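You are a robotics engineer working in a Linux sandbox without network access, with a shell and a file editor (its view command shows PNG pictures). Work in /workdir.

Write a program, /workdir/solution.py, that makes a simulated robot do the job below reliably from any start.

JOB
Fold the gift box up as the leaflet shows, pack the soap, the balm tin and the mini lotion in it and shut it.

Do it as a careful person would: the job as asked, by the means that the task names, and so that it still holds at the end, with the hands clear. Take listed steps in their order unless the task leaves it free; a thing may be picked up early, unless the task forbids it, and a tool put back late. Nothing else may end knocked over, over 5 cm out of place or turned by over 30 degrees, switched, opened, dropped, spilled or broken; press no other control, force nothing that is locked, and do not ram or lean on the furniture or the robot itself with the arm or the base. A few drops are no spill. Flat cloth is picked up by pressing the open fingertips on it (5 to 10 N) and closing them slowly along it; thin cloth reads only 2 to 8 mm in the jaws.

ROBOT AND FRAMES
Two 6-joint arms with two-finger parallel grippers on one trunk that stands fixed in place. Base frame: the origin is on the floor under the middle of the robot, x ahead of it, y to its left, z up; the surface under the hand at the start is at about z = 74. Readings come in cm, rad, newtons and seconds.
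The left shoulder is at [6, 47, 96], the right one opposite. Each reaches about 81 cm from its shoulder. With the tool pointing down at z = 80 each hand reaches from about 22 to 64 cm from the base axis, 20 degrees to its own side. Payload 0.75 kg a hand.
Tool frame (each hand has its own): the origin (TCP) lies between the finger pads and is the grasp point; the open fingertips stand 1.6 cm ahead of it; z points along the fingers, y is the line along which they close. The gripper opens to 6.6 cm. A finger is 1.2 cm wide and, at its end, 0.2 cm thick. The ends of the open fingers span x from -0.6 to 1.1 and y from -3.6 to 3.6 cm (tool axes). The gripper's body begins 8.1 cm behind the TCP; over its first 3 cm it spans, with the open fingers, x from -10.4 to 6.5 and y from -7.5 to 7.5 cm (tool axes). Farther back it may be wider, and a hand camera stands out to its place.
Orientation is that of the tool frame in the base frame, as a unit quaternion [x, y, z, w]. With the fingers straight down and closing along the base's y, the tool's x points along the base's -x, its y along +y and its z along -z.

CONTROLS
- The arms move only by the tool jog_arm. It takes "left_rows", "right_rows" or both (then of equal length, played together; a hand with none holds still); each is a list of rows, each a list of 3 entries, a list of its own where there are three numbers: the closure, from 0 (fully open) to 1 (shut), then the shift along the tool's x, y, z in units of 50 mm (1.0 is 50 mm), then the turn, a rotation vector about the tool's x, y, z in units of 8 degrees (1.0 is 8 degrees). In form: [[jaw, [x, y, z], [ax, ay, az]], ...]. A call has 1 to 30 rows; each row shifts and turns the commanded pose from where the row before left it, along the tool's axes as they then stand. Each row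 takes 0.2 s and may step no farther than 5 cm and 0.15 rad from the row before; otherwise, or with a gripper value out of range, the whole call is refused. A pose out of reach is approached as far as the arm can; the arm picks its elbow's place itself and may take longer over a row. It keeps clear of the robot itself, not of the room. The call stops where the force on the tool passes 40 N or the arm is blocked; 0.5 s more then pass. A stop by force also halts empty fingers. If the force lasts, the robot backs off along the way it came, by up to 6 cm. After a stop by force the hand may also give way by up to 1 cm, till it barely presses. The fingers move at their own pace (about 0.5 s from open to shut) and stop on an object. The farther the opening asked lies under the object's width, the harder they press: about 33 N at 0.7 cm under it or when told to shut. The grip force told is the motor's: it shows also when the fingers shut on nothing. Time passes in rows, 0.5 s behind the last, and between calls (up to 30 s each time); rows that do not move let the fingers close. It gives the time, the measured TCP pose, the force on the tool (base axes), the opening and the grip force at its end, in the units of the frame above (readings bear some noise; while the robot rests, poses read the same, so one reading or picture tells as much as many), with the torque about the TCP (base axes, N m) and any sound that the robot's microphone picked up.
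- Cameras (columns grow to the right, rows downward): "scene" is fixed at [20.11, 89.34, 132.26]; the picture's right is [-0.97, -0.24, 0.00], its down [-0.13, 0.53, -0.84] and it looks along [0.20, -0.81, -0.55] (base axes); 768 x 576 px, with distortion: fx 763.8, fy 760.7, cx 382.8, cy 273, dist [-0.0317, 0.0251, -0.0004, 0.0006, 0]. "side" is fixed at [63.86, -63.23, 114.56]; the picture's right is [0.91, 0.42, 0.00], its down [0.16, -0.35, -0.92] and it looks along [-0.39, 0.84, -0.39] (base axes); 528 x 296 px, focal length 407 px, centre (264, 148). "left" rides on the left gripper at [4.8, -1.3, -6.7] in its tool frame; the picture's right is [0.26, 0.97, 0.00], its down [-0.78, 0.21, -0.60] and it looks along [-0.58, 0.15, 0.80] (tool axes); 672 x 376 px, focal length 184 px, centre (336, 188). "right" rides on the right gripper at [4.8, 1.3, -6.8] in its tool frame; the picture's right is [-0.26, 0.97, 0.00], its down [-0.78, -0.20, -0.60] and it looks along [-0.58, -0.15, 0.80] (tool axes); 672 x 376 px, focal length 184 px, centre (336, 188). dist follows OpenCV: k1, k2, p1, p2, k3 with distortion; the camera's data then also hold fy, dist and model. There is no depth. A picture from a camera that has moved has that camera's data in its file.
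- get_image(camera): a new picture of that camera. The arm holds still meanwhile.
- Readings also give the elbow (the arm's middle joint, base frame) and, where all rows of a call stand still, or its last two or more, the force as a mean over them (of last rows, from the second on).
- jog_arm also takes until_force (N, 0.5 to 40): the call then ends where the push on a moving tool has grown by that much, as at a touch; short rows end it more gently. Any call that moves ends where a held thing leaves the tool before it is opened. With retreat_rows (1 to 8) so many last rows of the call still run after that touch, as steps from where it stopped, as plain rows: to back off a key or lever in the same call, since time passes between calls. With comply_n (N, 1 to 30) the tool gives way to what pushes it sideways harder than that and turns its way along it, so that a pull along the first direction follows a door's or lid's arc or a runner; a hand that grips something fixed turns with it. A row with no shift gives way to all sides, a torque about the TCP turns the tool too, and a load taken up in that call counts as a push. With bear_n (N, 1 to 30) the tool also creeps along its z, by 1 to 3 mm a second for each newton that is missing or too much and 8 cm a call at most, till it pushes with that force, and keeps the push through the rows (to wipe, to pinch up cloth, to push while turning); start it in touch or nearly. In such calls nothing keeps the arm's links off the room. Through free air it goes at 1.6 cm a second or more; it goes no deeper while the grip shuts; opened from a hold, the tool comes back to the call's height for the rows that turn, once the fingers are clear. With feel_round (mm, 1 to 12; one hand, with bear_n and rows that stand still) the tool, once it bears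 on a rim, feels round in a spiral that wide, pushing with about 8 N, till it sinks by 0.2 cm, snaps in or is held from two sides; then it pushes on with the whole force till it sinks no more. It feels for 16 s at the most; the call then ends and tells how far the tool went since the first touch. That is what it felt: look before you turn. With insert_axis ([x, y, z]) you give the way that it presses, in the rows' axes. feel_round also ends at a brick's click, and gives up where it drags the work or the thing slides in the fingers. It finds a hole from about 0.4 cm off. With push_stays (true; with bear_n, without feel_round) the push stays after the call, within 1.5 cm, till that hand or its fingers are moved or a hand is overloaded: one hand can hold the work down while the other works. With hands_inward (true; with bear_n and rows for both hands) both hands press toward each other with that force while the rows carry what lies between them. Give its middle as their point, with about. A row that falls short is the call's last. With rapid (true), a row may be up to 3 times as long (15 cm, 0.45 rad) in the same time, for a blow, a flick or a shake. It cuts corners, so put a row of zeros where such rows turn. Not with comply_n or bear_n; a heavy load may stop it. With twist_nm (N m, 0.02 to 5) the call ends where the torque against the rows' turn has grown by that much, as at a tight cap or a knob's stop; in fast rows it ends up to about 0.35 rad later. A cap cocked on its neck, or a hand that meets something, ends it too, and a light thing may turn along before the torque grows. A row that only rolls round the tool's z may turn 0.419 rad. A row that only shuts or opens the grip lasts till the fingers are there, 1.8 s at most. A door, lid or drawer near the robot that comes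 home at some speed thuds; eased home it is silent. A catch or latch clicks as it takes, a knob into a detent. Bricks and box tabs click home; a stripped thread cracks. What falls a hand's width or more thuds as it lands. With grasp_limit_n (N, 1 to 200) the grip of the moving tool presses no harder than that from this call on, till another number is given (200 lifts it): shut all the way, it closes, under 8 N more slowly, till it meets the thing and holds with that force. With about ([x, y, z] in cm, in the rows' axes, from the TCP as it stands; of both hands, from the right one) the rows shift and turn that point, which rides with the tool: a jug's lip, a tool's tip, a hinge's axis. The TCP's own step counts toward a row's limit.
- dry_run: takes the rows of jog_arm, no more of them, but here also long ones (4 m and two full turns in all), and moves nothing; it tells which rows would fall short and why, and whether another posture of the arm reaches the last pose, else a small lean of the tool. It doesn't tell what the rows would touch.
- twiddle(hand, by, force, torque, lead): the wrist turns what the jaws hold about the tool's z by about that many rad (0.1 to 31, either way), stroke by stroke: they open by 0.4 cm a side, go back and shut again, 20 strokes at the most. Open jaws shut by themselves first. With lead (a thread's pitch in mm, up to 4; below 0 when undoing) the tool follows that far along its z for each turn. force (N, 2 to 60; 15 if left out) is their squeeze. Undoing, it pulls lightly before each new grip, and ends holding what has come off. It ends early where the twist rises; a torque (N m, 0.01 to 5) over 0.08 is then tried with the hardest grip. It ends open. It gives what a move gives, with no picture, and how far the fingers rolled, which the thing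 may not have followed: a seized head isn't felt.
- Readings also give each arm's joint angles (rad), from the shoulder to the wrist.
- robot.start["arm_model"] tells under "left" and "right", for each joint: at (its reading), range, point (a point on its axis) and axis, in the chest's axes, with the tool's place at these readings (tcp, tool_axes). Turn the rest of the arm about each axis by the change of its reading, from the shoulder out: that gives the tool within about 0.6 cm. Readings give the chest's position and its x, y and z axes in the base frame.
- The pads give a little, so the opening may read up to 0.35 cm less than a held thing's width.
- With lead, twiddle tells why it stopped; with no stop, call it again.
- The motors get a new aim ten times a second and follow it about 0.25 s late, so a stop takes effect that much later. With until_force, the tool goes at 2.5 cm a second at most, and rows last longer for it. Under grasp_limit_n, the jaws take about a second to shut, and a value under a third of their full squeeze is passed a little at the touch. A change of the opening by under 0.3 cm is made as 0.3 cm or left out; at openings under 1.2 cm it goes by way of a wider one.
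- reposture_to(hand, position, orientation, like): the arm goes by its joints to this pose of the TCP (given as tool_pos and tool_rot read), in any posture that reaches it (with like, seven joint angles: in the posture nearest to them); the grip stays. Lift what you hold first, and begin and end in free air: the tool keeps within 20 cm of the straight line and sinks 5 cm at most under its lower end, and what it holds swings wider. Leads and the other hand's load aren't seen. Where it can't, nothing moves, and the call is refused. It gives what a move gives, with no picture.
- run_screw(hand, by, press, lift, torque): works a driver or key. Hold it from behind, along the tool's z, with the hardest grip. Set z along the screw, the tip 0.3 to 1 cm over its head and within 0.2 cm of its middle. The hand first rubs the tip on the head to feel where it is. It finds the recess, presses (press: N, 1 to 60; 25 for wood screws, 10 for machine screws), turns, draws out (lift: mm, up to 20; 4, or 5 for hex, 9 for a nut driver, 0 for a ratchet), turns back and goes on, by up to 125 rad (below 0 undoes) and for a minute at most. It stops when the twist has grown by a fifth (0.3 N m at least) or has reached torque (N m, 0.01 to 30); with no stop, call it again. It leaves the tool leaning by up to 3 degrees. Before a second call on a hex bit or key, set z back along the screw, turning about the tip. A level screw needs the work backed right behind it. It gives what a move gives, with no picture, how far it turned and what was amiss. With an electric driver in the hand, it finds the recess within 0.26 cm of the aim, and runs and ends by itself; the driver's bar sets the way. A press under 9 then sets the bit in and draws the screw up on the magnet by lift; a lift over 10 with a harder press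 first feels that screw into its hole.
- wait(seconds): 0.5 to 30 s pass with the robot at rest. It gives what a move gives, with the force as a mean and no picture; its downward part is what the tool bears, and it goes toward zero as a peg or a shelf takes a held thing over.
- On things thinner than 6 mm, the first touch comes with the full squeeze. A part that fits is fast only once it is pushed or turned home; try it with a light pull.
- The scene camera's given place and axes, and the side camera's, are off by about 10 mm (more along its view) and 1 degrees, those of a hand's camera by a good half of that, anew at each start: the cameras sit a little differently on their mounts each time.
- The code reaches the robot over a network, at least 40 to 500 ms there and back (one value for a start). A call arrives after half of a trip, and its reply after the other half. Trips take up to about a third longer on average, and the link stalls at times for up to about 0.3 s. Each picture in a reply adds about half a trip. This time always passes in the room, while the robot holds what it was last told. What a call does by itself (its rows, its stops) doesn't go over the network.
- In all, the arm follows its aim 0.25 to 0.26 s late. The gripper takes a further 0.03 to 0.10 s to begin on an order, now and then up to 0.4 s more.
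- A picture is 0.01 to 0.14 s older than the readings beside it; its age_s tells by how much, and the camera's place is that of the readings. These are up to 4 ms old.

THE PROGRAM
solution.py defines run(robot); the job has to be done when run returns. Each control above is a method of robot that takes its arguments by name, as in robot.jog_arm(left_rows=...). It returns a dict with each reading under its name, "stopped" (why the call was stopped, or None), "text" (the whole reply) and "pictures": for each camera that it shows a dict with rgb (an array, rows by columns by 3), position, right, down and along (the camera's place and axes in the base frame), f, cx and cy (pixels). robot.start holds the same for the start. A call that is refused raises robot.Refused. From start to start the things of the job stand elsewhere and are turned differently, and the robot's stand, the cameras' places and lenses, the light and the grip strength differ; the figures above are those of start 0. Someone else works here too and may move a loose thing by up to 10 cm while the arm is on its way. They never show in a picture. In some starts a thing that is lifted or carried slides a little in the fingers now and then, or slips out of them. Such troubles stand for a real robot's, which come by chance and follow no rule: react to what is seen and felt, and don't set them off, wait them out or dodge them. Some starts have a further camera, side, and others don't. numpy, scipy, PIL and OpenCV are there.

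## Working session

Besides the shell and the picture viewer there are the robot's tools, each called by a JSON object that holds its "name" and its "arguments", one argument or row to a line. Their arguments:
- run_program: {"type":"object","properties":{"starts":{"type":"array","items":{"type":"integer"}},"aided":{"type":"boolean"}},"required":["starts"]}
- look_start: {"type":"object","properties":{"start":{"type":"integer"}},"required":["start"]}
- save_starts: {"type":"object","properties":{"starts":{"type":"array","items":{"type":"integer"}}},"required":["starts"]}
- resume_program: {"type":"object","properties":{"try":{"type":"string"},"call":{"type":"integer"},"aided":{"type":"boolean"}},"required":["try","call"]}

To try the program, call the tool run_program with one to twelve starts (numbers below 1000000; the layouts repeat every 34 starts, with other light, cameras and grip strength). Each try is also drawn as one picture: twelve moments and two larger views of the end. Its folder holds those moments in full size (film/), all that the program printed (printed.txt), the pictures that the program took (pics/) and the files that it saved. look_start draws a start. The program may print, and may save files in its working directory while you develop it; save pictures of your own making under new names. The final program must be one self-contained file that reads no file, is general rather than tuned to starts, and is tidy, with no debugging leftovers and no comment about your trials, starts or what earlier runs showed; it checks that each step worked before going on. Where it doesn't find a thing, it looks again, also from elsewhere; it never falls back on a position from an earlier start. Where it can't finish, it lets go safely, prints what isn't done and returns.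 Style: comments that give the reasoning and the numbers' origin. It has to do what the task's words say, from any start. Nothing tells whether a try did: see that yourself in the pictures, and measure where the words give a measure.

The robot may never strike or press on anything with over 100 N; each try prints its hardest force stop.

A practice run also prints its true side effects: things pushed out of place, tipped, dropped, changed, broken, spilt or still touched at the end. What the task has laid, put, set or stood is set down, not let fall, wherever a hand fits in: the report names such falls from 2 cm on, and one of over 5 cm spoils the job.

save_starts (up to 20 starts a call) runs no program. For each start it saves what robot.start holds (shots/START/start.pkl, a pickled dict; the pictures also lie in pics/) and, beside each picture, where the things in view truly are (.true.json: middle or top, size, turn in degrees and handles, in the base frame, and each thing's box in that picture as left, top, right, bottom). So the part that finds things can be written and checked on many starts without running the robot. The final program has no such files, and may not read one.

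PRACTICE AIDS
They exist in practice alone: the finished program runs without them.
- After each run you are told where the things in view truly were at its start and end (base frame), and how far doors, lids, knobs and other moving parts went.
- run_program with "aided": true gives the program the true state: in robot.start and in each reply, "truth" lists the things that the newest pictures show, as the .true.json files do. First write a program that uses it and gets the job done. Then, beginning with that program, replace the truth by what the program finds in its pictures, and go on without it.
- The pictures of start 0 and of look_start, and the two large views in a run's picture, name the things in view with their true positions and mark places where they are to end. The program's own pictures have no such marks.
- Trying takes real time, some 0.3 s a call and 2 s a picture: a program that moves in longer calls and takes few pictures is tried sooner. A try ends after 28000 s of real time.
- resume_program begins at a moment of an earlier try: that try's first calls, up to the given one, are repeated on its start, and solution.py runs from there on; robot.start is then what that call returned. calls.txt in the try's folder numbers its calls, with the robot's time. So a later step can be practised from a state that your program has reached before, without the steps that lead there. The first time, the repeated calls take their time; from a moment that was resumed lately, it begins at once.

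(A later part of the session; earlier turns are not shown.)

```bash
cd /workdir && wc -l src/*.py && cat src/1_base.py
```

```text
  226 src/1_base.py
  470 src/2_vision.py
  299 src/3_moving.py
  494 src/4_folding.py
  459 src/5_job.py
 1948 total
"""Fold the gift box as its leaflet shows, pack the soap, the tin and the lotion, and shut the lid.

Units are cm, N and degrees; joint angles are in rad. Most moves are given in the box frame: origin on the table
under the middle of the box's floor, X along the front wall away from the robot, Y toward the lid, Z up.

Three facts shape the work:
- The hands are read some degrees off, so both arms are first calibrated against the blank's known outline.
- A crease gives elastically for about 12 degrees and then keeps only 0.55 to 0.6 of the angle it was held at,
  so whatever is to stand square is bent to about 145 degrees and held there for a while.
- The card is light and slides, so one hand holds it while the other folds.
"""
import itertools
import math

import cv2
import numpy as np
from scipy.ndimage import uniform_filter
from scipy.spatial import ConvexHull
from scipy.spatial.transform import Rotation

TABLE = 74.0            # height of the table, from the task
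BOARD = TABLE + 0.8     # top of the board that the goods lie on
EX, EY, EZ = np.eye(3)


class Stuck(Exception):
    """A step can't be done."""


class Bumped(Exception):
    """A move was cut short: by force, by a slip, or at the end of an arm's reach."""


# ---------------------------------------------------------------------------------------------- geometry

def V(*numbers):
    return np.array(numbers, float)


def norm(v):
    return float(np.linalg.norm(v))


def unit(v):
    return np.asarray(v, float) / norm(v)


def cosd(angle):
    return math.cos(math.radians(angle))


def sind(angle):
    return math.sin(math.radians(angle))


def turn(rotvec):
    return cv2.Rodrigues(np.asarray(rotvec, float))[0]


def rot(axis, angle):
    return turn(unit(axis) * math.radians(angle))


def rz(angle):
    return rot(EZ, angle)


def frame(z, x):
    """The tool orientation whose fingers point along z and whose x lies nearest to the given one."""
    z = unit(z)
    x = unit(x - z * (x @ z))
    return np.column_stack([x, np.cross(z, x), z])


def lean(toward_x, toward_y, x=-EY):
    """Fingers down, the wrist leaning by these angles. By default the jaws close along X."""
    return frame(-V(math.tan(math.radians(toward_x)), math.tan(math.radians(toward_y)), 1), x)


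DOWN = frame(-EZ, -EX)      # fingers straight down, jaws along Y
TIP = V(0.25, 0, 1.6)       # middle of the fingertips' edge in the tool frame, from the task
OPEN = 6.6                  # the widest opening


def lowest_tip(R, side=None, opening=0.0):
    """The lower corner of a leaning fingertip, which is 1.2 wide: of the finger on the given side, if open."""
    y = 0 if side is None else np.sign(R[:, 1] @ side) * opening / 2
    return V(TIP[0] + 0.6 * np.clip(-5 * R[2, 0], -1, 1), y, TIP[2])


# -------------------------------------------------------------------------------------------- kinematics
# Lengths and axes are those of robot.start["arm_model"]; of the seven joints that are read, the third is fixed.

SHOULDER = {'left': V(6, 47, 96), 'right': V(6, -47, 96)}
JOINT_SIGNS = {'left': V(-1, 1, 1, -1, 1, -1), 'right': np.ones(6)}
UPPER_ARM, ELBOW_SKEW = math.hypot(30, 6), math.atan2(6, 30)
FOREARM, HAND = 30.0, 19.98
FLANGE = V([0, 0, 1], [0, 1, 0], [-1, 0, 0])


def joints(hand, reply):
    return V(*reply[hand + '_joint angles'])[[0, 1, 3, 4, 5, 6]] * JOINT_SIGNS[hand]


def forward(hand, q):
    """The TCP's place and orientation, and its Jacobian (shift over turn)."""
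    shoulder = turn(EZ * q[0])
    elbow = SHOULDER[hand] + shoulder @ V(math.sin(q[1] + ELBOW_SKEW), 0, math.cos(q[1] + ELBOW_SKEW)) * UPPER_ARM
    fore = shoulder @ turn(EY * (q[1] + q[2] - math.pi / 2))
    wrist = elbow + FOREARM * fore[:, 0]
    rolled = fore @ turn(EX * q[3])
    bent = rolled @ turn(EY * q[4])
    R = bent @ turn(EX * q[5]) @ FLANGE
    p = wrist + HAND * R[:, 2]
    axes = V(EZ, shoulder[:, 1], shoulder[:, 1], fore[:, 0], rolled[:, 1], bent[:, 0])
    points = V(SHOULDER[hand], SHOULDER[hand], elbow, wrist, wrist, wrist)
    return p, R, np.c_[np.cross(axes, p - points), axes].T


def inverse(hand, p, R):
    """The joints for a TCP pose, elbow up and wrist bent down; None if it is out of reach."""
    wrist = p - HAND * R[:, 2] - SHOULDER[hand]
    d = norm(wrist)
    if d > UPPER_ARM + FOREARM - 1e-3:
        return None
    q0 = math.atan2(wrist[1], wrist[0])
    q1 = math.acos(wrist[2] / d) - math.acos((UPPER_ARM**2 + d * d - FOREARM**2) / (2 * UPPER_ARM * d)) - ELBOW_SKEW
    q2 = math.pi - math.acos((UPPER_ARM**2 + FOREARM**2 - d * d) / (2 * UPPER_ARM * FOREARM)) + ELBOW_SKEW
    M = (turn(EZ * q0) @ turn(EY * (q1 + q2 - math.pi / 2))).T @ R @ FLANGE.T
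    return V(q0, q1, q2, math.atan2(M[1, 0], -M[2, 0]), math.acos(np.clip(M[0, 0], -1, 1)),
             math.atan2(M[0, 1], M[0, 2]))


# ---------------------------------------------------------------------------------------------- the card
# Measured on the flat blank, in the box frame. The ears hang on the side walls, the wings and the flap on the lid.

CARD = 0.27                         # thickness
HALF_X, HALF_Y = 8.65, 6.9          # the floor's creases
SIDE, EAR_Y = 4.76, 6.57            # height of a side wall; where its ears hinge
FRONT, TOP = 4.82, 0.68             # height of the front wall; width of its top
BACK, LID, WING_X = 4.81, 12.79, 8.17   # height of the back wall; depth and half width of the lid
SIDES = {'far': 1, 'near': -1}      # the sign of X


def cut_blank():
    """Per panel: its parent, a point of its crease, the axis that it folds up about, and its outline."""
    def both(points):
        return points + [(-x, y) for x, y in points[::-1]]

    panels = {
        'floor': (None, None, None, both([(HALF_X, -HALF_Y), (HALF_X, HALF_Y)])),
        'front_wall': ('floor', -EY * HALF_Y, -EX, both([(8.6, -6.9), (8.6, -11.72)])),
        'wall_top': ('front_wall', -EY * 11.72, -EX, both([(8.4, -11.72), (8.4, -12.4)])),
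        'inner_wall': ('wall_top', -EY * 12.4, -EX, both([(8.35, -12.4), (8.05, -16.9)])),
        'back_wall': ('floor', EY * HALF_Y, EX, both([(8.5, 6.9), (8.5, 11.71)])),
        'lid': ('back_wall', EY * 11.71, EX, both([(WING_X, 11.71), (WING_X, 24.5)])),
        'flap': ('lid', EY * 24.5, EX, both([(7.66, 24.5), (6.46, 28.34)]))}
    for end, s in SIDES.items():
        for name, parent, point, axis, outline in (
                ('side', 'floor', EX * s * HALF_X, -EY * s,
                 [(8.65, -6.57), (13.41, -6.57), (13.41, 6.57), (8.65, 6.57)]),
                ('front_ear', end + '_side', -EY * EAR_Y, -EX,
                 [(8.88, -6.57), (13.2, -6.57), (13.2, -10.7), (12.25, -12.45), (8.88, -12.45)]),
                ('back_ear', end + '_side', EY * EAR_Y, EX,
                 [(8.88, 6.57), (13.2, 6.57), (13.2, 10.2), (12.2, 12.05), (8.88, 12.05)]),
                ('wing', 'lid', EX * s * WING_X, -EY * s,
                 [(8.17, 12.36), (9.3, 12.7), (10.2, 13.55), (11.17, 14.88), (12.1, 16.7), (12.1, 22.27),
                  (8.17, 23.65)])):
            panels[f'{end}_{name}'] = (parent, point, axis, [(s * x, y) for x, y in outline])
    return {name: (*hinge, np.c_[outline, np.zeros(len(outline))]) for name, (*hinge, outline) in panels.items()}


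PANELS = cut_blank()
CREASES = list(PANELS)[1:]


def hangs_on(panel, crease):
    return panel is not None and (panel == crease or hangs_on(PANELS[panel][0], crease))


def edges_of(outline):
    """Start, end and outward normal of each edge of a convex outline."""
    for a, b in zip(outline, np.roll(outline, -1, 0)):
        out = np.cross(unit(b - a), EZ)
        yield a, b, out * np.sign(out @ (a - outline.mean(0)))


FENCES = [V(*[(*out, out @ a) for a, _, out in edges_of(outline)]) for *_, outline in PANELS.values()]


def within(k, points):
    """Which of these points of the flat blank lie on panel k."""
    return (points @ FENCES[k][:, :3].T < FENCES[k][:, 3]).all(1)


def sample_rims():
    """A point every 0.45 cm round each panel: its panel, its place, the edge's direction and outward normal."""
    rows = [(k, *(a + (b - a) * u), *unit(b - a), *out)
            for k, (*_, outline) in enumerate(PANELS.values()) for a, b, out in edges_of(outline)
            for n in [int(norm(b - a) / 0.45)] for u in (np.arange(n) + 0.5) / n]
    rows = V(*rows)
    return rows[:, 0].astype(int), rows[:, 1:4], rows[:, 4:7], rows[:, 7:]


OWNER, RIM, ALONG, OUTWARD = sample_rims()
IS_CUT = ~np.any([within(k, RIM + 0.03 * OUTWARD) for k in range(len(PANELS))], 0)     # else it is a crease
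MOVES_WITH = np.array([[hangs_on(panel, crease) for crease in CREASES] for panel in PANELS])[OWNER]


def fold_up(origin, B, angles):
    """Per panel the rotation and shift that take the flat blank's middle plane into the base frame."""
    poses = {'floor': (B, origin + B[:, 2] * CARD / 2)}
    for name, angle in zip(CREASES, angles):
        parent, point, axis, _ = PANELS[name]
        R, t = poses[parent]
        Q = rot(axis, angle)
        poses[name] = (R @ Q, t + R @ (point - Q @ point))
    return poses


def slabs(poses):
    """The corners of both faces of each panel."""
    return [np.r_[PANELS[name][3] - EZ * CARD / 2, PANELS[name][3] + EZ * CARD / 2] @ R.T + t
            for name, (R, t) in poses.items()]
```

```bash
cd /workdir && cat src/5_job.py
```

```text
# ---------------------------------------------------------------------------------------- packing and shutting

class Job(Folder):
    # Side by side, each with its length along X. They leave room for a finger beside each, and keep 1 cm from the
    # side walls and the front wall, where the wings and the flap come down.
    PLACES = {'soap': (-3.2, -1.4), 'tin': (4.4, -1.4), 'lotion': (0.5, 3.7)}
    RELAY = V(35, 1.5, TABLE)       # where the hands pass things on if it is free: before the box, in reach of both
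    GRIP = 0.7      # height of the fingertips over what a thing lies on
    # For things at the end of the reach, the mildest first: the hand's lean along the thing and across it, and a
    # skew of the jaws, which turn the thing as they shut.
    GRIPS = sorted(itertools.product(range(-40, 41, 8), range(-12, 13, 6), range(-36, 37, 12)),
                   key=lambda grip: np.abs(grip) @ (1, 3, 1.5))

    def sweep(self, arm, y, leans):
        """Pictures of the table round y. The fingers leave only a strip of the view free, so the hand pans outward."""
        self.up(arm, 21)
        for outward in leans:
            arm.travel(V(38, y, 95), lean(-outward, 0, -EX), TIP, OPEN)
            self.go(settle=True)
            yield self.picture(arm.hand)

    def views(self, point):
        """Pictures of one place from both hands, each leaning toward its shoulder, and from the scene camera."""
        cams = []
        for arm, other, leans in ((self.left, self.right, (5, 30)), (self.right, self.left, (15, 35))):
            self.park(other, 19)
            way = unit((SHOULDER[arm.hand] - point) * (1, 1, 0))
            for R in (frame(-EZ * cosd(angle) - way * sind(angle), way) for angle in leans):
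                if arm.reaches(point - 23 * R[:, 2], R):
                    self.up(arm, 19)
                    arm.travel(point - 23 * R[:, 2], R, TIP, OPEN)
                    self.go(settle=True)
                    cams.append(self.picture(arm.hand))
        self.park(self.right)
        return cams + [self.picture('scene')]

    def read_labels(self, name):
        """The point under a thing that lies label up, and its heading, looked for from place to place; or None."""
        for arm, y in ((self.right, -8), (self.left, 14), (self.right, -28), (self.left, 34)):
            self.park(self.left if arm is self.right else self.right)
            for cam in self.sweep(arm, y, (20, 0, 38)):
                if found := find_lying(cam, name, V(44, y), 26):
                    return found
            if found := find_lying(self.picture('scene'), name, V(44, 0), 40):
                return found
        return None

    def search(self, name, places):
        """A thing's middle and axes, however it lies, at the first of these places where it shows; or None."""
        for x, y in places:
            point = V(x, y, TABLE)
            if body := find_body(self.views(point), name, self.world.poses(self.world.x), point, 10):
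                return body
        return None

    def locate(self, name):
        """The point under a thing and its heading. One that stands on edge or leans is first laid flat."""
        for _ in range(5):
            body = name in self.last_known and self.search(name, [self.last_known[name][:2]])
            if not body and (found := self.read_labels(name)):
                return found
            body = body or self.search(name, itertools.product((32, 49), (0, 17, -17, 34, -34)))
            if not body:
                raise Stuck(f'the {name} is not to be seen')
            middle, axes = body[:2]
            self.last_known[name] = middle
            if abs(axes[2, 2]) > cosd(25):
                under = V(*middle[:2], max(TABLE, middle[2] - GOODS[name][0][2] / 2))
                return under, math.degrees(math.atan2(axes[1, 0], axes[0, 0]))
            self.rake(name, middle, axes)
        raise Stuck(f'the {name} does not lie flat')

    def inside(self, point, margin=0):
        x, y, _ = self.local(point)
        return abs(x) < HALF_X + margin and abs(y) < HALF_Y + margin

    def rake(self, name, middle, axes):
        """Press a fingertip on a thing and draw it off the wall: in the box toward its place, else away from the box.

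        The finger presses a little ahead of the middle, so that a thing on edge falls over rather than slides.
        """
        half, here, inside = V(*GOODS[name][0]) / 2, self.local(middle), self.inside(middle, -0.5)
        if inside:
            way = V(*self.PLACES[name], here[2]) - here
        elif self.inside(middle, 5):
            way = 4 * unit((here - np.clip(here, (-7.5, -6, 0), (7.5, 6, 0))) * (1, 1, 0))
        else:
            way = 4 * unit((self.local(self.RELAY) - here) * (1, 1, 0))
        normal = axes[:, 2] @ self.B * (1, 1, 0)
        if norm(normal) > sind(60):
            way = 3.5 * unit(normal) * np.sign(way @ normal)
        top = here + EZ * min(half / (np.abs(axes[2]) + 1e-6)) + 0.4 * unit(way)
        arm = self.left if norm((middle - SHOULDER['left'])[:2]) < 58 else self.right
        R = DOWN if inside else self.reaching(arm, top)
        self.park(self.right if arm is self.left else self.left)
        self.over(arm, top + 1.2 * EZ, R, TIP, 0, 12)
        self.to(arm, top, force=-3 * EZ, n=4)
        self.go()
        self.to(arm, top + way, force=2 * unit(way) - 3 * EZ, step=0.5)
        self.up(arm, 10)
        self.go()
        self.last_known[name] = self.base(top + way)
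        self.check_box()

    def turn_lengthwise(self, name, under, yaw):
        """Far out, the hand has to lean, and can then grip only what points toward the shoulder.

        A fingertip pushes the thing's farther end outward; it pivots a fifth of its length short of its middle.
        """
        arm, (length, width, _) = self.right, GOODS[name][0]
        outward, along = unit((under - SHOULDER['right']) * (1, 1, 0)), rz(yaw) @ EX
        along *= np.sign(along @ outward)
        sense = np.sign(np.cross(along, outward)[2])
        lever = (0.7 * length - 1) * along - (width / 2 + 1) * rz(90 * sense) @ along + 0.8 * EZ
        path = [self.local(under - 0.2 * length * along + rz(sense * angle) @ lever) for angle in range(0, 51, 10)]
        path = [(point, R) for point in path for R in [self.reaching(arm, point)]
                if arm.reaches(self.base(point), self.B @ R)]
        if name == 'tin' or along @ outward > cosd(25) or len(path) < 3:
            raise Stuck(f'the {name} is out of reach')
        self.over(arm, *path[0], lowest_tip(path[0][1]), 0)
        for pose in (*path[1:], path[-2]):
            self.to(arm, *pose, n=2)
        self.up(arm)
        self.go()

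    def lies_packed(self, name, under, yaw):
        """On the floor, and clear of where the wings and the flap come down."""
        length, width, _ = GOODS[name][0]
        c, s = abs(cosd(yaw - self.world.yaw)), abs(sind(yaw - self.world.yaw))
        half = V(length, width) / 2 if name == 'tin' else V(length * c + width * s, length * s + width * c) / 2
        middle = self.local(under)[:2]
        return under[2] < TABLE + 1 and all(middle - half > (-7.9, -5.4)) and all(middle + half < (7.9, 6.8))

    def bare_spot(self):
        """Bare table that both hands reach, with as much room round it as a thing and the open fingers need."""
        cams = [self.picture('scene'), *self.sweep(self.right, -2, (0, 20))]
        views = [top_view(cam, cam['tone'], V(38, 0, TABLE), 22, 0.5) for cam in cams]
        bare = np.any([is_table(cv2.blur(tone, (3, 3))) for tone, _ in views], 0)
        room, cells = cv2.distanceTransform(bare.astype(np.uint8), cv2.DIST_L2, 5) * 0.5, views[0][1]
        left, right = (np.linalg.norm((cells - shoulder)[..., :2], axis=2) for shoulder in SHOULDER.values())
        far = (left > 57) | (right > 62)        # the left hand has to stand upright there
        score = np.minimum(room, 6) - 0.05 * np.linalg.norm(cells - self.RELAY, axis=2) - 9 * (far | (cells[..., 0] < 30))
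        return cells.reshape(-1, 3)[score.argmax()]

    def plan(self, arm, name, under, yaw, goal):
        """The most upright grip that reaches both the thing and the goal: the hand's orientation at each, or None."""
        def reaches(point, R):
            return arm.reaches(point + self.GRIP * EZ, R) and arm.reaches(point + 7 * EZ, R)

        def bearing(point):
            return math.degrees(math.atan2(*(point - SHOULDER[arm.hand])[1::-1]))

        def twist(point, R):
            return abs(arm.solve(point + self.GRIP * EZ, R)[5])

        into_box = goal[2] > TABLE
        for along, across, skew in self.GRIPS[:1] if into_box else self.GRIPS:
            if (GOODS[name][0][1] + 1.2 * abs(sind(skew))) / cosd(skew) > OPEN - 1:
                continue
            pairs = []
            for heading in range(0, 360, 30) if name == 'tin' else (yaw, yaw + 180):
                pick = rz(heading + skew) @ rot(EX, across) @ rot(EY, along) @ DOWN
                puts = ([self.B @ DOWN, self.B @ rz(180) @ DOWN] if into_box
                        else [rz(bearing(goal) - bearing(under)) @ pick])
                pairs += [(pick, put) for put in puts if reaches(under, pick) and reaches(goal, put)]
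            if pairs:
                return min(pairs, key=lambda pair: (self.hemmed_in(name, under, pair[0]),
                                                    twist(under, pair[0]) + twist(goal, pair[1])))
        return None

    def hover(self, arm, name, under, R):
        """Go over a thing and look at it from close by."""
        self.over(arm, self.local(under + 6.2 * EZ), self.B.T @ R, TIP, OPEN)
        return self.spot(self.picture(arm.hand), name, under)

    def spot(self, cam, name, under):
        """Find a thing that lies flat where it is expected, by its label or else by its colours; or near by."""
        found = find_good(cam, name, under, 1.2, 0.65)
        if not found and (body := find_body([cam], name, self.world.poses(self.world.x), under, 2, True, 0.6)):
            found = V(*body[0][:2], under[2]), math.degrees(math.atan2(body[1][1, 0], body[1][0, 0]))
        found = found or find_lying(cam, name, under, 12)
        if found:
            self.last_known[name] = found[0]
        return found

    def lift_to(self, arm, point, R):
        """Carry gently and low, in case the thing slips out: 1.2 cm over the walls, or over the other things."""
        crosses = self.inside(point) != self.inside(self.base(self.at(arm)))
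        height = max(6.9 if crosses else 5, self.at(arm)[2] + 1)
        self.up(arm, height)
        arm.travel(V(*point[:2], TABLE + height), R, pace=0.5)
        self.go(settle=True)

    def lower(self, arm, point, R):
        self.over(arm, point, R, TIP, None, 0)
        if self.at(arm, measured=True)[2] > point[2] + 1:
            raise Bumped('something is in the way')

    def set_down(self, arm, point, R):
        self.lower(arm, point + 0.5 * EZ, R)
        self.to(arm, point, force=-2 * EZ)
        self.go()
        self.to(arm, opening=arm.width + 0.9, n=3)
        self.up(arm, 10)
        self.go()

    def check_box(self):
        """The box is still where it was."""
        was = self.origin
        self.world.moved(1, 3)
        seen = self.world.explain([self.picture('scene'), self.picture('left')], {}, False)
        self.origin, self.B = self.world.box()
        if not seen or norm(self.origin - was) > 1.5:
            raise Bumped('the box has moved')

    @staticmethod
    def check_grip(arm, name):
        if not -0.7 < arm.width - GOODS[name][0][1] < 1.2:
            raise Bumped(f'the {name} is not in the hand')

    def carry(self, arm, name, under, goal, pick, put):
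        """Take a thing across its width and set it down at goal; after a mishap, where it came from."""
        grip = EZ * max(self.GRIP, 0.2 + abs(pick[2, 1]) * OPEN / 2 + abs(pick[2, 0]) * 0.6)
        point, R = self.local(goal + grip), self.B.T @ put
        self.lower(arm, self.local(under + grip), self.B.T @ pick)
        self.to(arm, opening=0, n=4)
        self.go()
        self.check_grip(arm, name)
        try:
            self.lift_to(arm, goal, put)
            self.check_grip(arm, name)
            self.set_down(arm, point, R)
        except Bumped:
            if arm.opening == 0 and arm.width > 2:
                arm.restart(arm.sent)
                self.lift_to(arm, under, pick)
                self.set_down(arm, self.local(under + grip), self.B.T @ pick)
            raise
        finally:
            self.last_known[name] = self.base(self.at(arm, measured=True))

    def stand_box(self, x, y, yaw):
        """Have the box stand free at about this place."""
        def act():
            self.present(x, y, yaw)
            self.release(self.right)
            self.go()
            self.look_at_lid()

        self.repeat('the box does not stay in place', 3, lambda: not self.pinching
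                    and norm(self.origin[:2] - (x, y)) < 2.5 and abs(self.world.yaw - yaw) < 8, act)

    def hemmed_in(self, name, under, R):
        """Whether a wall is in the way of the open fingers, whose outer faces slope by 23 degrees."""
        reach = GOODS[name][0][1] / 2 + 0.4 + math.tan(math.radians(23)) * max(0, TABLE + FRONT - self.GRIP - under[2])
        corners = [under + R @ V(x, y, 0) for x in (-1, 1) for y in (-reach, reach)]
        if self.inside(under):
            return not all(self.inside(corner, -0.4) for corner in corners)
        return any(self.inside(corner, 1) for corner in corners)

    def advance(self, name, found):
        """Bring a thing one stage on. Gives where it is then seen, and whether it was set down in the box.

        Only the right hand reaches the board and only the left one stands upright over the box, so they relay.
        """
        left, right = self.arms
        goal = self.base((*self.PLACES[name], CARD))
        arm = left if self.plan(left, name, *found, goal) else right
        self.park(right if arm is left else left)
        if arm is right:
            goal = self.bare_spot()
        for _ in range(3):
            was, plan = found[0], self.plan(arm, name, *found, goal)
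            if not plan:
                if arm is right:
                    self.turn_lengthwise(name, *found)
                return self.spot(self.picture(arm.hand), name, was), False
            if self.hemmed_in(name, was, plan[0]):
                if self.lies_packed(name, *found) and norm((was - goal)[:2]) < 1.2:
                    return found, True      # no hand fits in, and it lies where it is to be
                self.rake(name, was + EZ * GOODS[name][0][2] / 2, rz(found[1]))
                return None, False
            found = self.hover(arm, name, was, plan[0])
            if not found:
                break
            plan = self.plan(arm, name, *found, goal)
            if plan and norm((found[0] - was)[:2]) < 1.5:
                if arm is left:
                    self.check_box()
                self.carry(arm, name, found[0], goal, *plan)
                if arm is left:
                    self.check_box()
                return self.spot(self.picture(arm.hand), name, goal), arm is left
        return found, False

    def pack_good(self, name):
        found = None
        for _ in range(16):
            try:
                self.stand_box(39, 17.5, 15)        # leaves bare table before it
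                found, boxed = self.advance(name, found or self.locate(name))
                if boxed and found and self.lies_packed(name, *found):
                    return
            except Bumped:
                found = None
                self.let_go()
                self.look_at_lid()
        raise Stuck(f'the {name} is not in the box')

    def pack(self):
        missing = list(GOODS)
        for _ in range(3):
            for name in missing:
                self.pack_good(name)
            self.left.travel(self.base((0, 2, 14)), self.B @ rz(90) @ DOWN, TIP, OPEN)
            self.go(settle=True)
            cam = self.picture('left')
            found = {name: self.spot(cam, name, self.last_known[name]) for name in GOODS}
            missing = [name for name in GOODS if not (found[name] and self.lies_packed(name, *found[name]))]
            if not missing:
                return
        raise Stuck(f'the {missing[0]} is not in the box')

    # ---- shutting. Angles are the lid's against the table: 0 is wide open, 180 shut.

    @staticmethod
    def on_lid(angle, radius, gap=0):
        """A point over the lid's outside. The back wall rises with the lid till it meets its ears, at 87."""
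        return (V(0, HALF_Y, CARD / 2) + rot(EX, min(angle, 87)) @ EY * BACK
                + rot(EX, angle) @ V(0, radius, -CARD / 2 - gap))

    def push_lid(self, angle, start=45, back=0, n=2):
        """The left hand's front finger on the lid, ever nearer its crease, which leaves room for the right hand."""
        radius = np.interp(angle, (50, 145), (11.5, 5.3))
        R = rot(EX, -np.interp(angle, (50, 90, 150, 168), (52, 44, 44, 38))) @ DOWN
        force = rot(EX, angle) @ EZ * np.interp(angle - start, (0, 45), (0, 20)) / radius - EY * back
        self.to(self.left, self.on_lid(angle, radius), R, TIP - EY * np.sign(R[1, 1]) * 3.5, force, n=n)

    def push_flap(self, lid, heading, force, gap=0, n=2):
        """The right fingertip on the flap, as far out as the front wall lets it.

        It pushes toward the lid's crease, so that the lid is neither drawn shut nor open.
        """
        edge, Q = self.on_lid(lid, LID, -CARD / 2), rot(EX, heading)
        point = edge + Q @ V(0, min(2.9, edge[2] - 6.3), -CARD / 2 - gap)
        self.to(self.right, point, tip=TIP - EX * np.interp(heading, (215, 235), (0, 0.6)),
                force=force * unit(self.on_lid(lid, 0) - point), n=n)

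    LID_HAND = lean(-10, -45)       # the right hand, leaning out of the lid's way

    def lower_lid(self):
        """The left hand brings the lid over till the wings dip in, while the right one holds the box back."""
        left, right = self.arms
        (hinge, along, normal), start = self.lid(), self.lid_angle()
        R = rot(EX, -52) @ DOWN
        self.over(left, hinge + 16 * along - 2.6 * normal, R, TIP - EY * np.sign(R[1, 1]) * 3.5, OPEN, 21)
        self.to(left, hinge + 11.5 * along - 2.1 * normal)
        self.go(settle=True)
        self.over(right, (0, -6.55, 5.8), self.LID_HAND, lowest_tip(self.LID_HAND), 0)
        self.to(right, (0, -6.55, 4.95), force=-18 * EZ)
        self.go()
        for angle in np.linspace(start, 144, 13):
            self.push_lid(angle, start)
            self.to(right, force=(0, np.interp(angle, (45, 90, 120, 144), (1, 5, 5, 1)), -18), n=2)
        self.go()
        self.to(right)
        self.to(right, (0, -10, 7), n=3)
        self.go()

    def tuck_flap(self, start):
        """The flap rests too far out to clear the front wall, so it is held past square while the lid goes down.

        The left hand's rear finger then stands behind the back wall and takes the push.
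        """
        left, right = self.arms
        heading = start + self.world.angle('flap')
        self.push_lid(start, n=5)
        self.to(right, (0, -11, 11))
        self.go(settle=True)
        self.push_flap(start, heading, 0, gap=1.2, n=None)
        self.go(settle=True)
        for share in np.linspace(0, 1, 6):
            self.push_flap(start, heading + (262 - heading) * share, 7 * share)
            self.push_lid(start, back=4 * share)
        self.go()
        for angle in np.linspace(start, 166, 5)[1:]:        # at 163 the flap's edge passes the wall's top
            self.push_flap(angle, np.interp(angle, (150, 162), (262, 270)), 8, n=3)
            self.push_lid(angle, back=5, n=3)
        self.go()
        self.to(right, (0, -8, 8))
        self.push_lid(166, n=3)
        self.to(right, (0, -7.5, 10))
        self.to(right, self.on_lid(166, 11.3, 1.2), tip=lowest_tip(self.LID_HAND))
        self.go()
        self.to(right, self.on_lid(166, 11.3))
        self.go()
        self.to(left, self.at(left) + (0, 1, 1.5), n=4)

    def press_lid(self):
        """Nothing stops the lid at the rim, so it is pressed only till it is level. Tells whether it got there."""
        right, level = self.right, self.on_lid(180, 11.5)
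        for force in (1, 3, 5, 8):
            self.to(right, level, force=-force * EZ, n=6)
            self.go()
            above = self.at(right, measured=True)[2] - level[2]
            if above < 0.35 or above > 2.8:     # so high, the flap stands on the wall
                break
        self.robot.wait(seconds=5)
        self.up(right, 12)
        self.up(self.left, 14)
        self.go()
        return above < 0.6

    def lid_angle(self):
        return self.world.angle('back_wall') + self.world.angle('lid')

    def shut(self):
        level = False

        def act():
            nonlocal level
            level, start = False, self.lid_angle()
            self.doubts = {'back_wall': (32, 88), 'lid': (0, 96)}
            if start < 140:
                self.lower_lid()
            else:
                R = rot(EX, -40) @ DOWN
                self.over(self.left, self.on_lid(150, 5.3) + (0, 1, 1), R, TIP - EY * np.sign(R[1, 1]) * 3.5, OPEN, 14)
                self.over(self.right, (0, -11, 11), self.LID_HAND, TIP, 0, 11)
            self.tuck_flap(np.clip(start, 150, 163))
            level = self.press_lid()
            for crease, angle in (('back_wall', 87), ('lid', 92 if level else 77), ('flap', 88)):
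                self.world.folded(crease, angle, 3)
            self.park(self.right)
            self.look_at_lid()

        self.park(self.right)
        self.look_at_lid()
        # The finger tells that the lid got level, the pictures that it stayed: they show that to about 8 degrees.
        self.repeat('the lid is not shut', 4, lambda: level and self.lid_angle() > 169, act)

    def clear(self):
        self.park(self.left, 22)
        self.park(self.right)

    STEPS = ('survey', 'place_blank', 'raise_sides', 'fold_ears', 'crease_front', 'roll_front', 'raise_back',
             'fold_lid_tabs', 'pack', 'shut', 'clear')


def run(robot):
    job = Job(robot)
    for k, step in enumerate(job.STEPS):
        try:
            getattr(job, step)()
        except (Stuck, Bumped, robot.Refused) as trouble:
            job.let_go()
            print(f'Stopped: {trouble}. Not done: {", ".join(job.STEPS[k:])}.')
            return
    print('The box is folded, packed and shut.')
```

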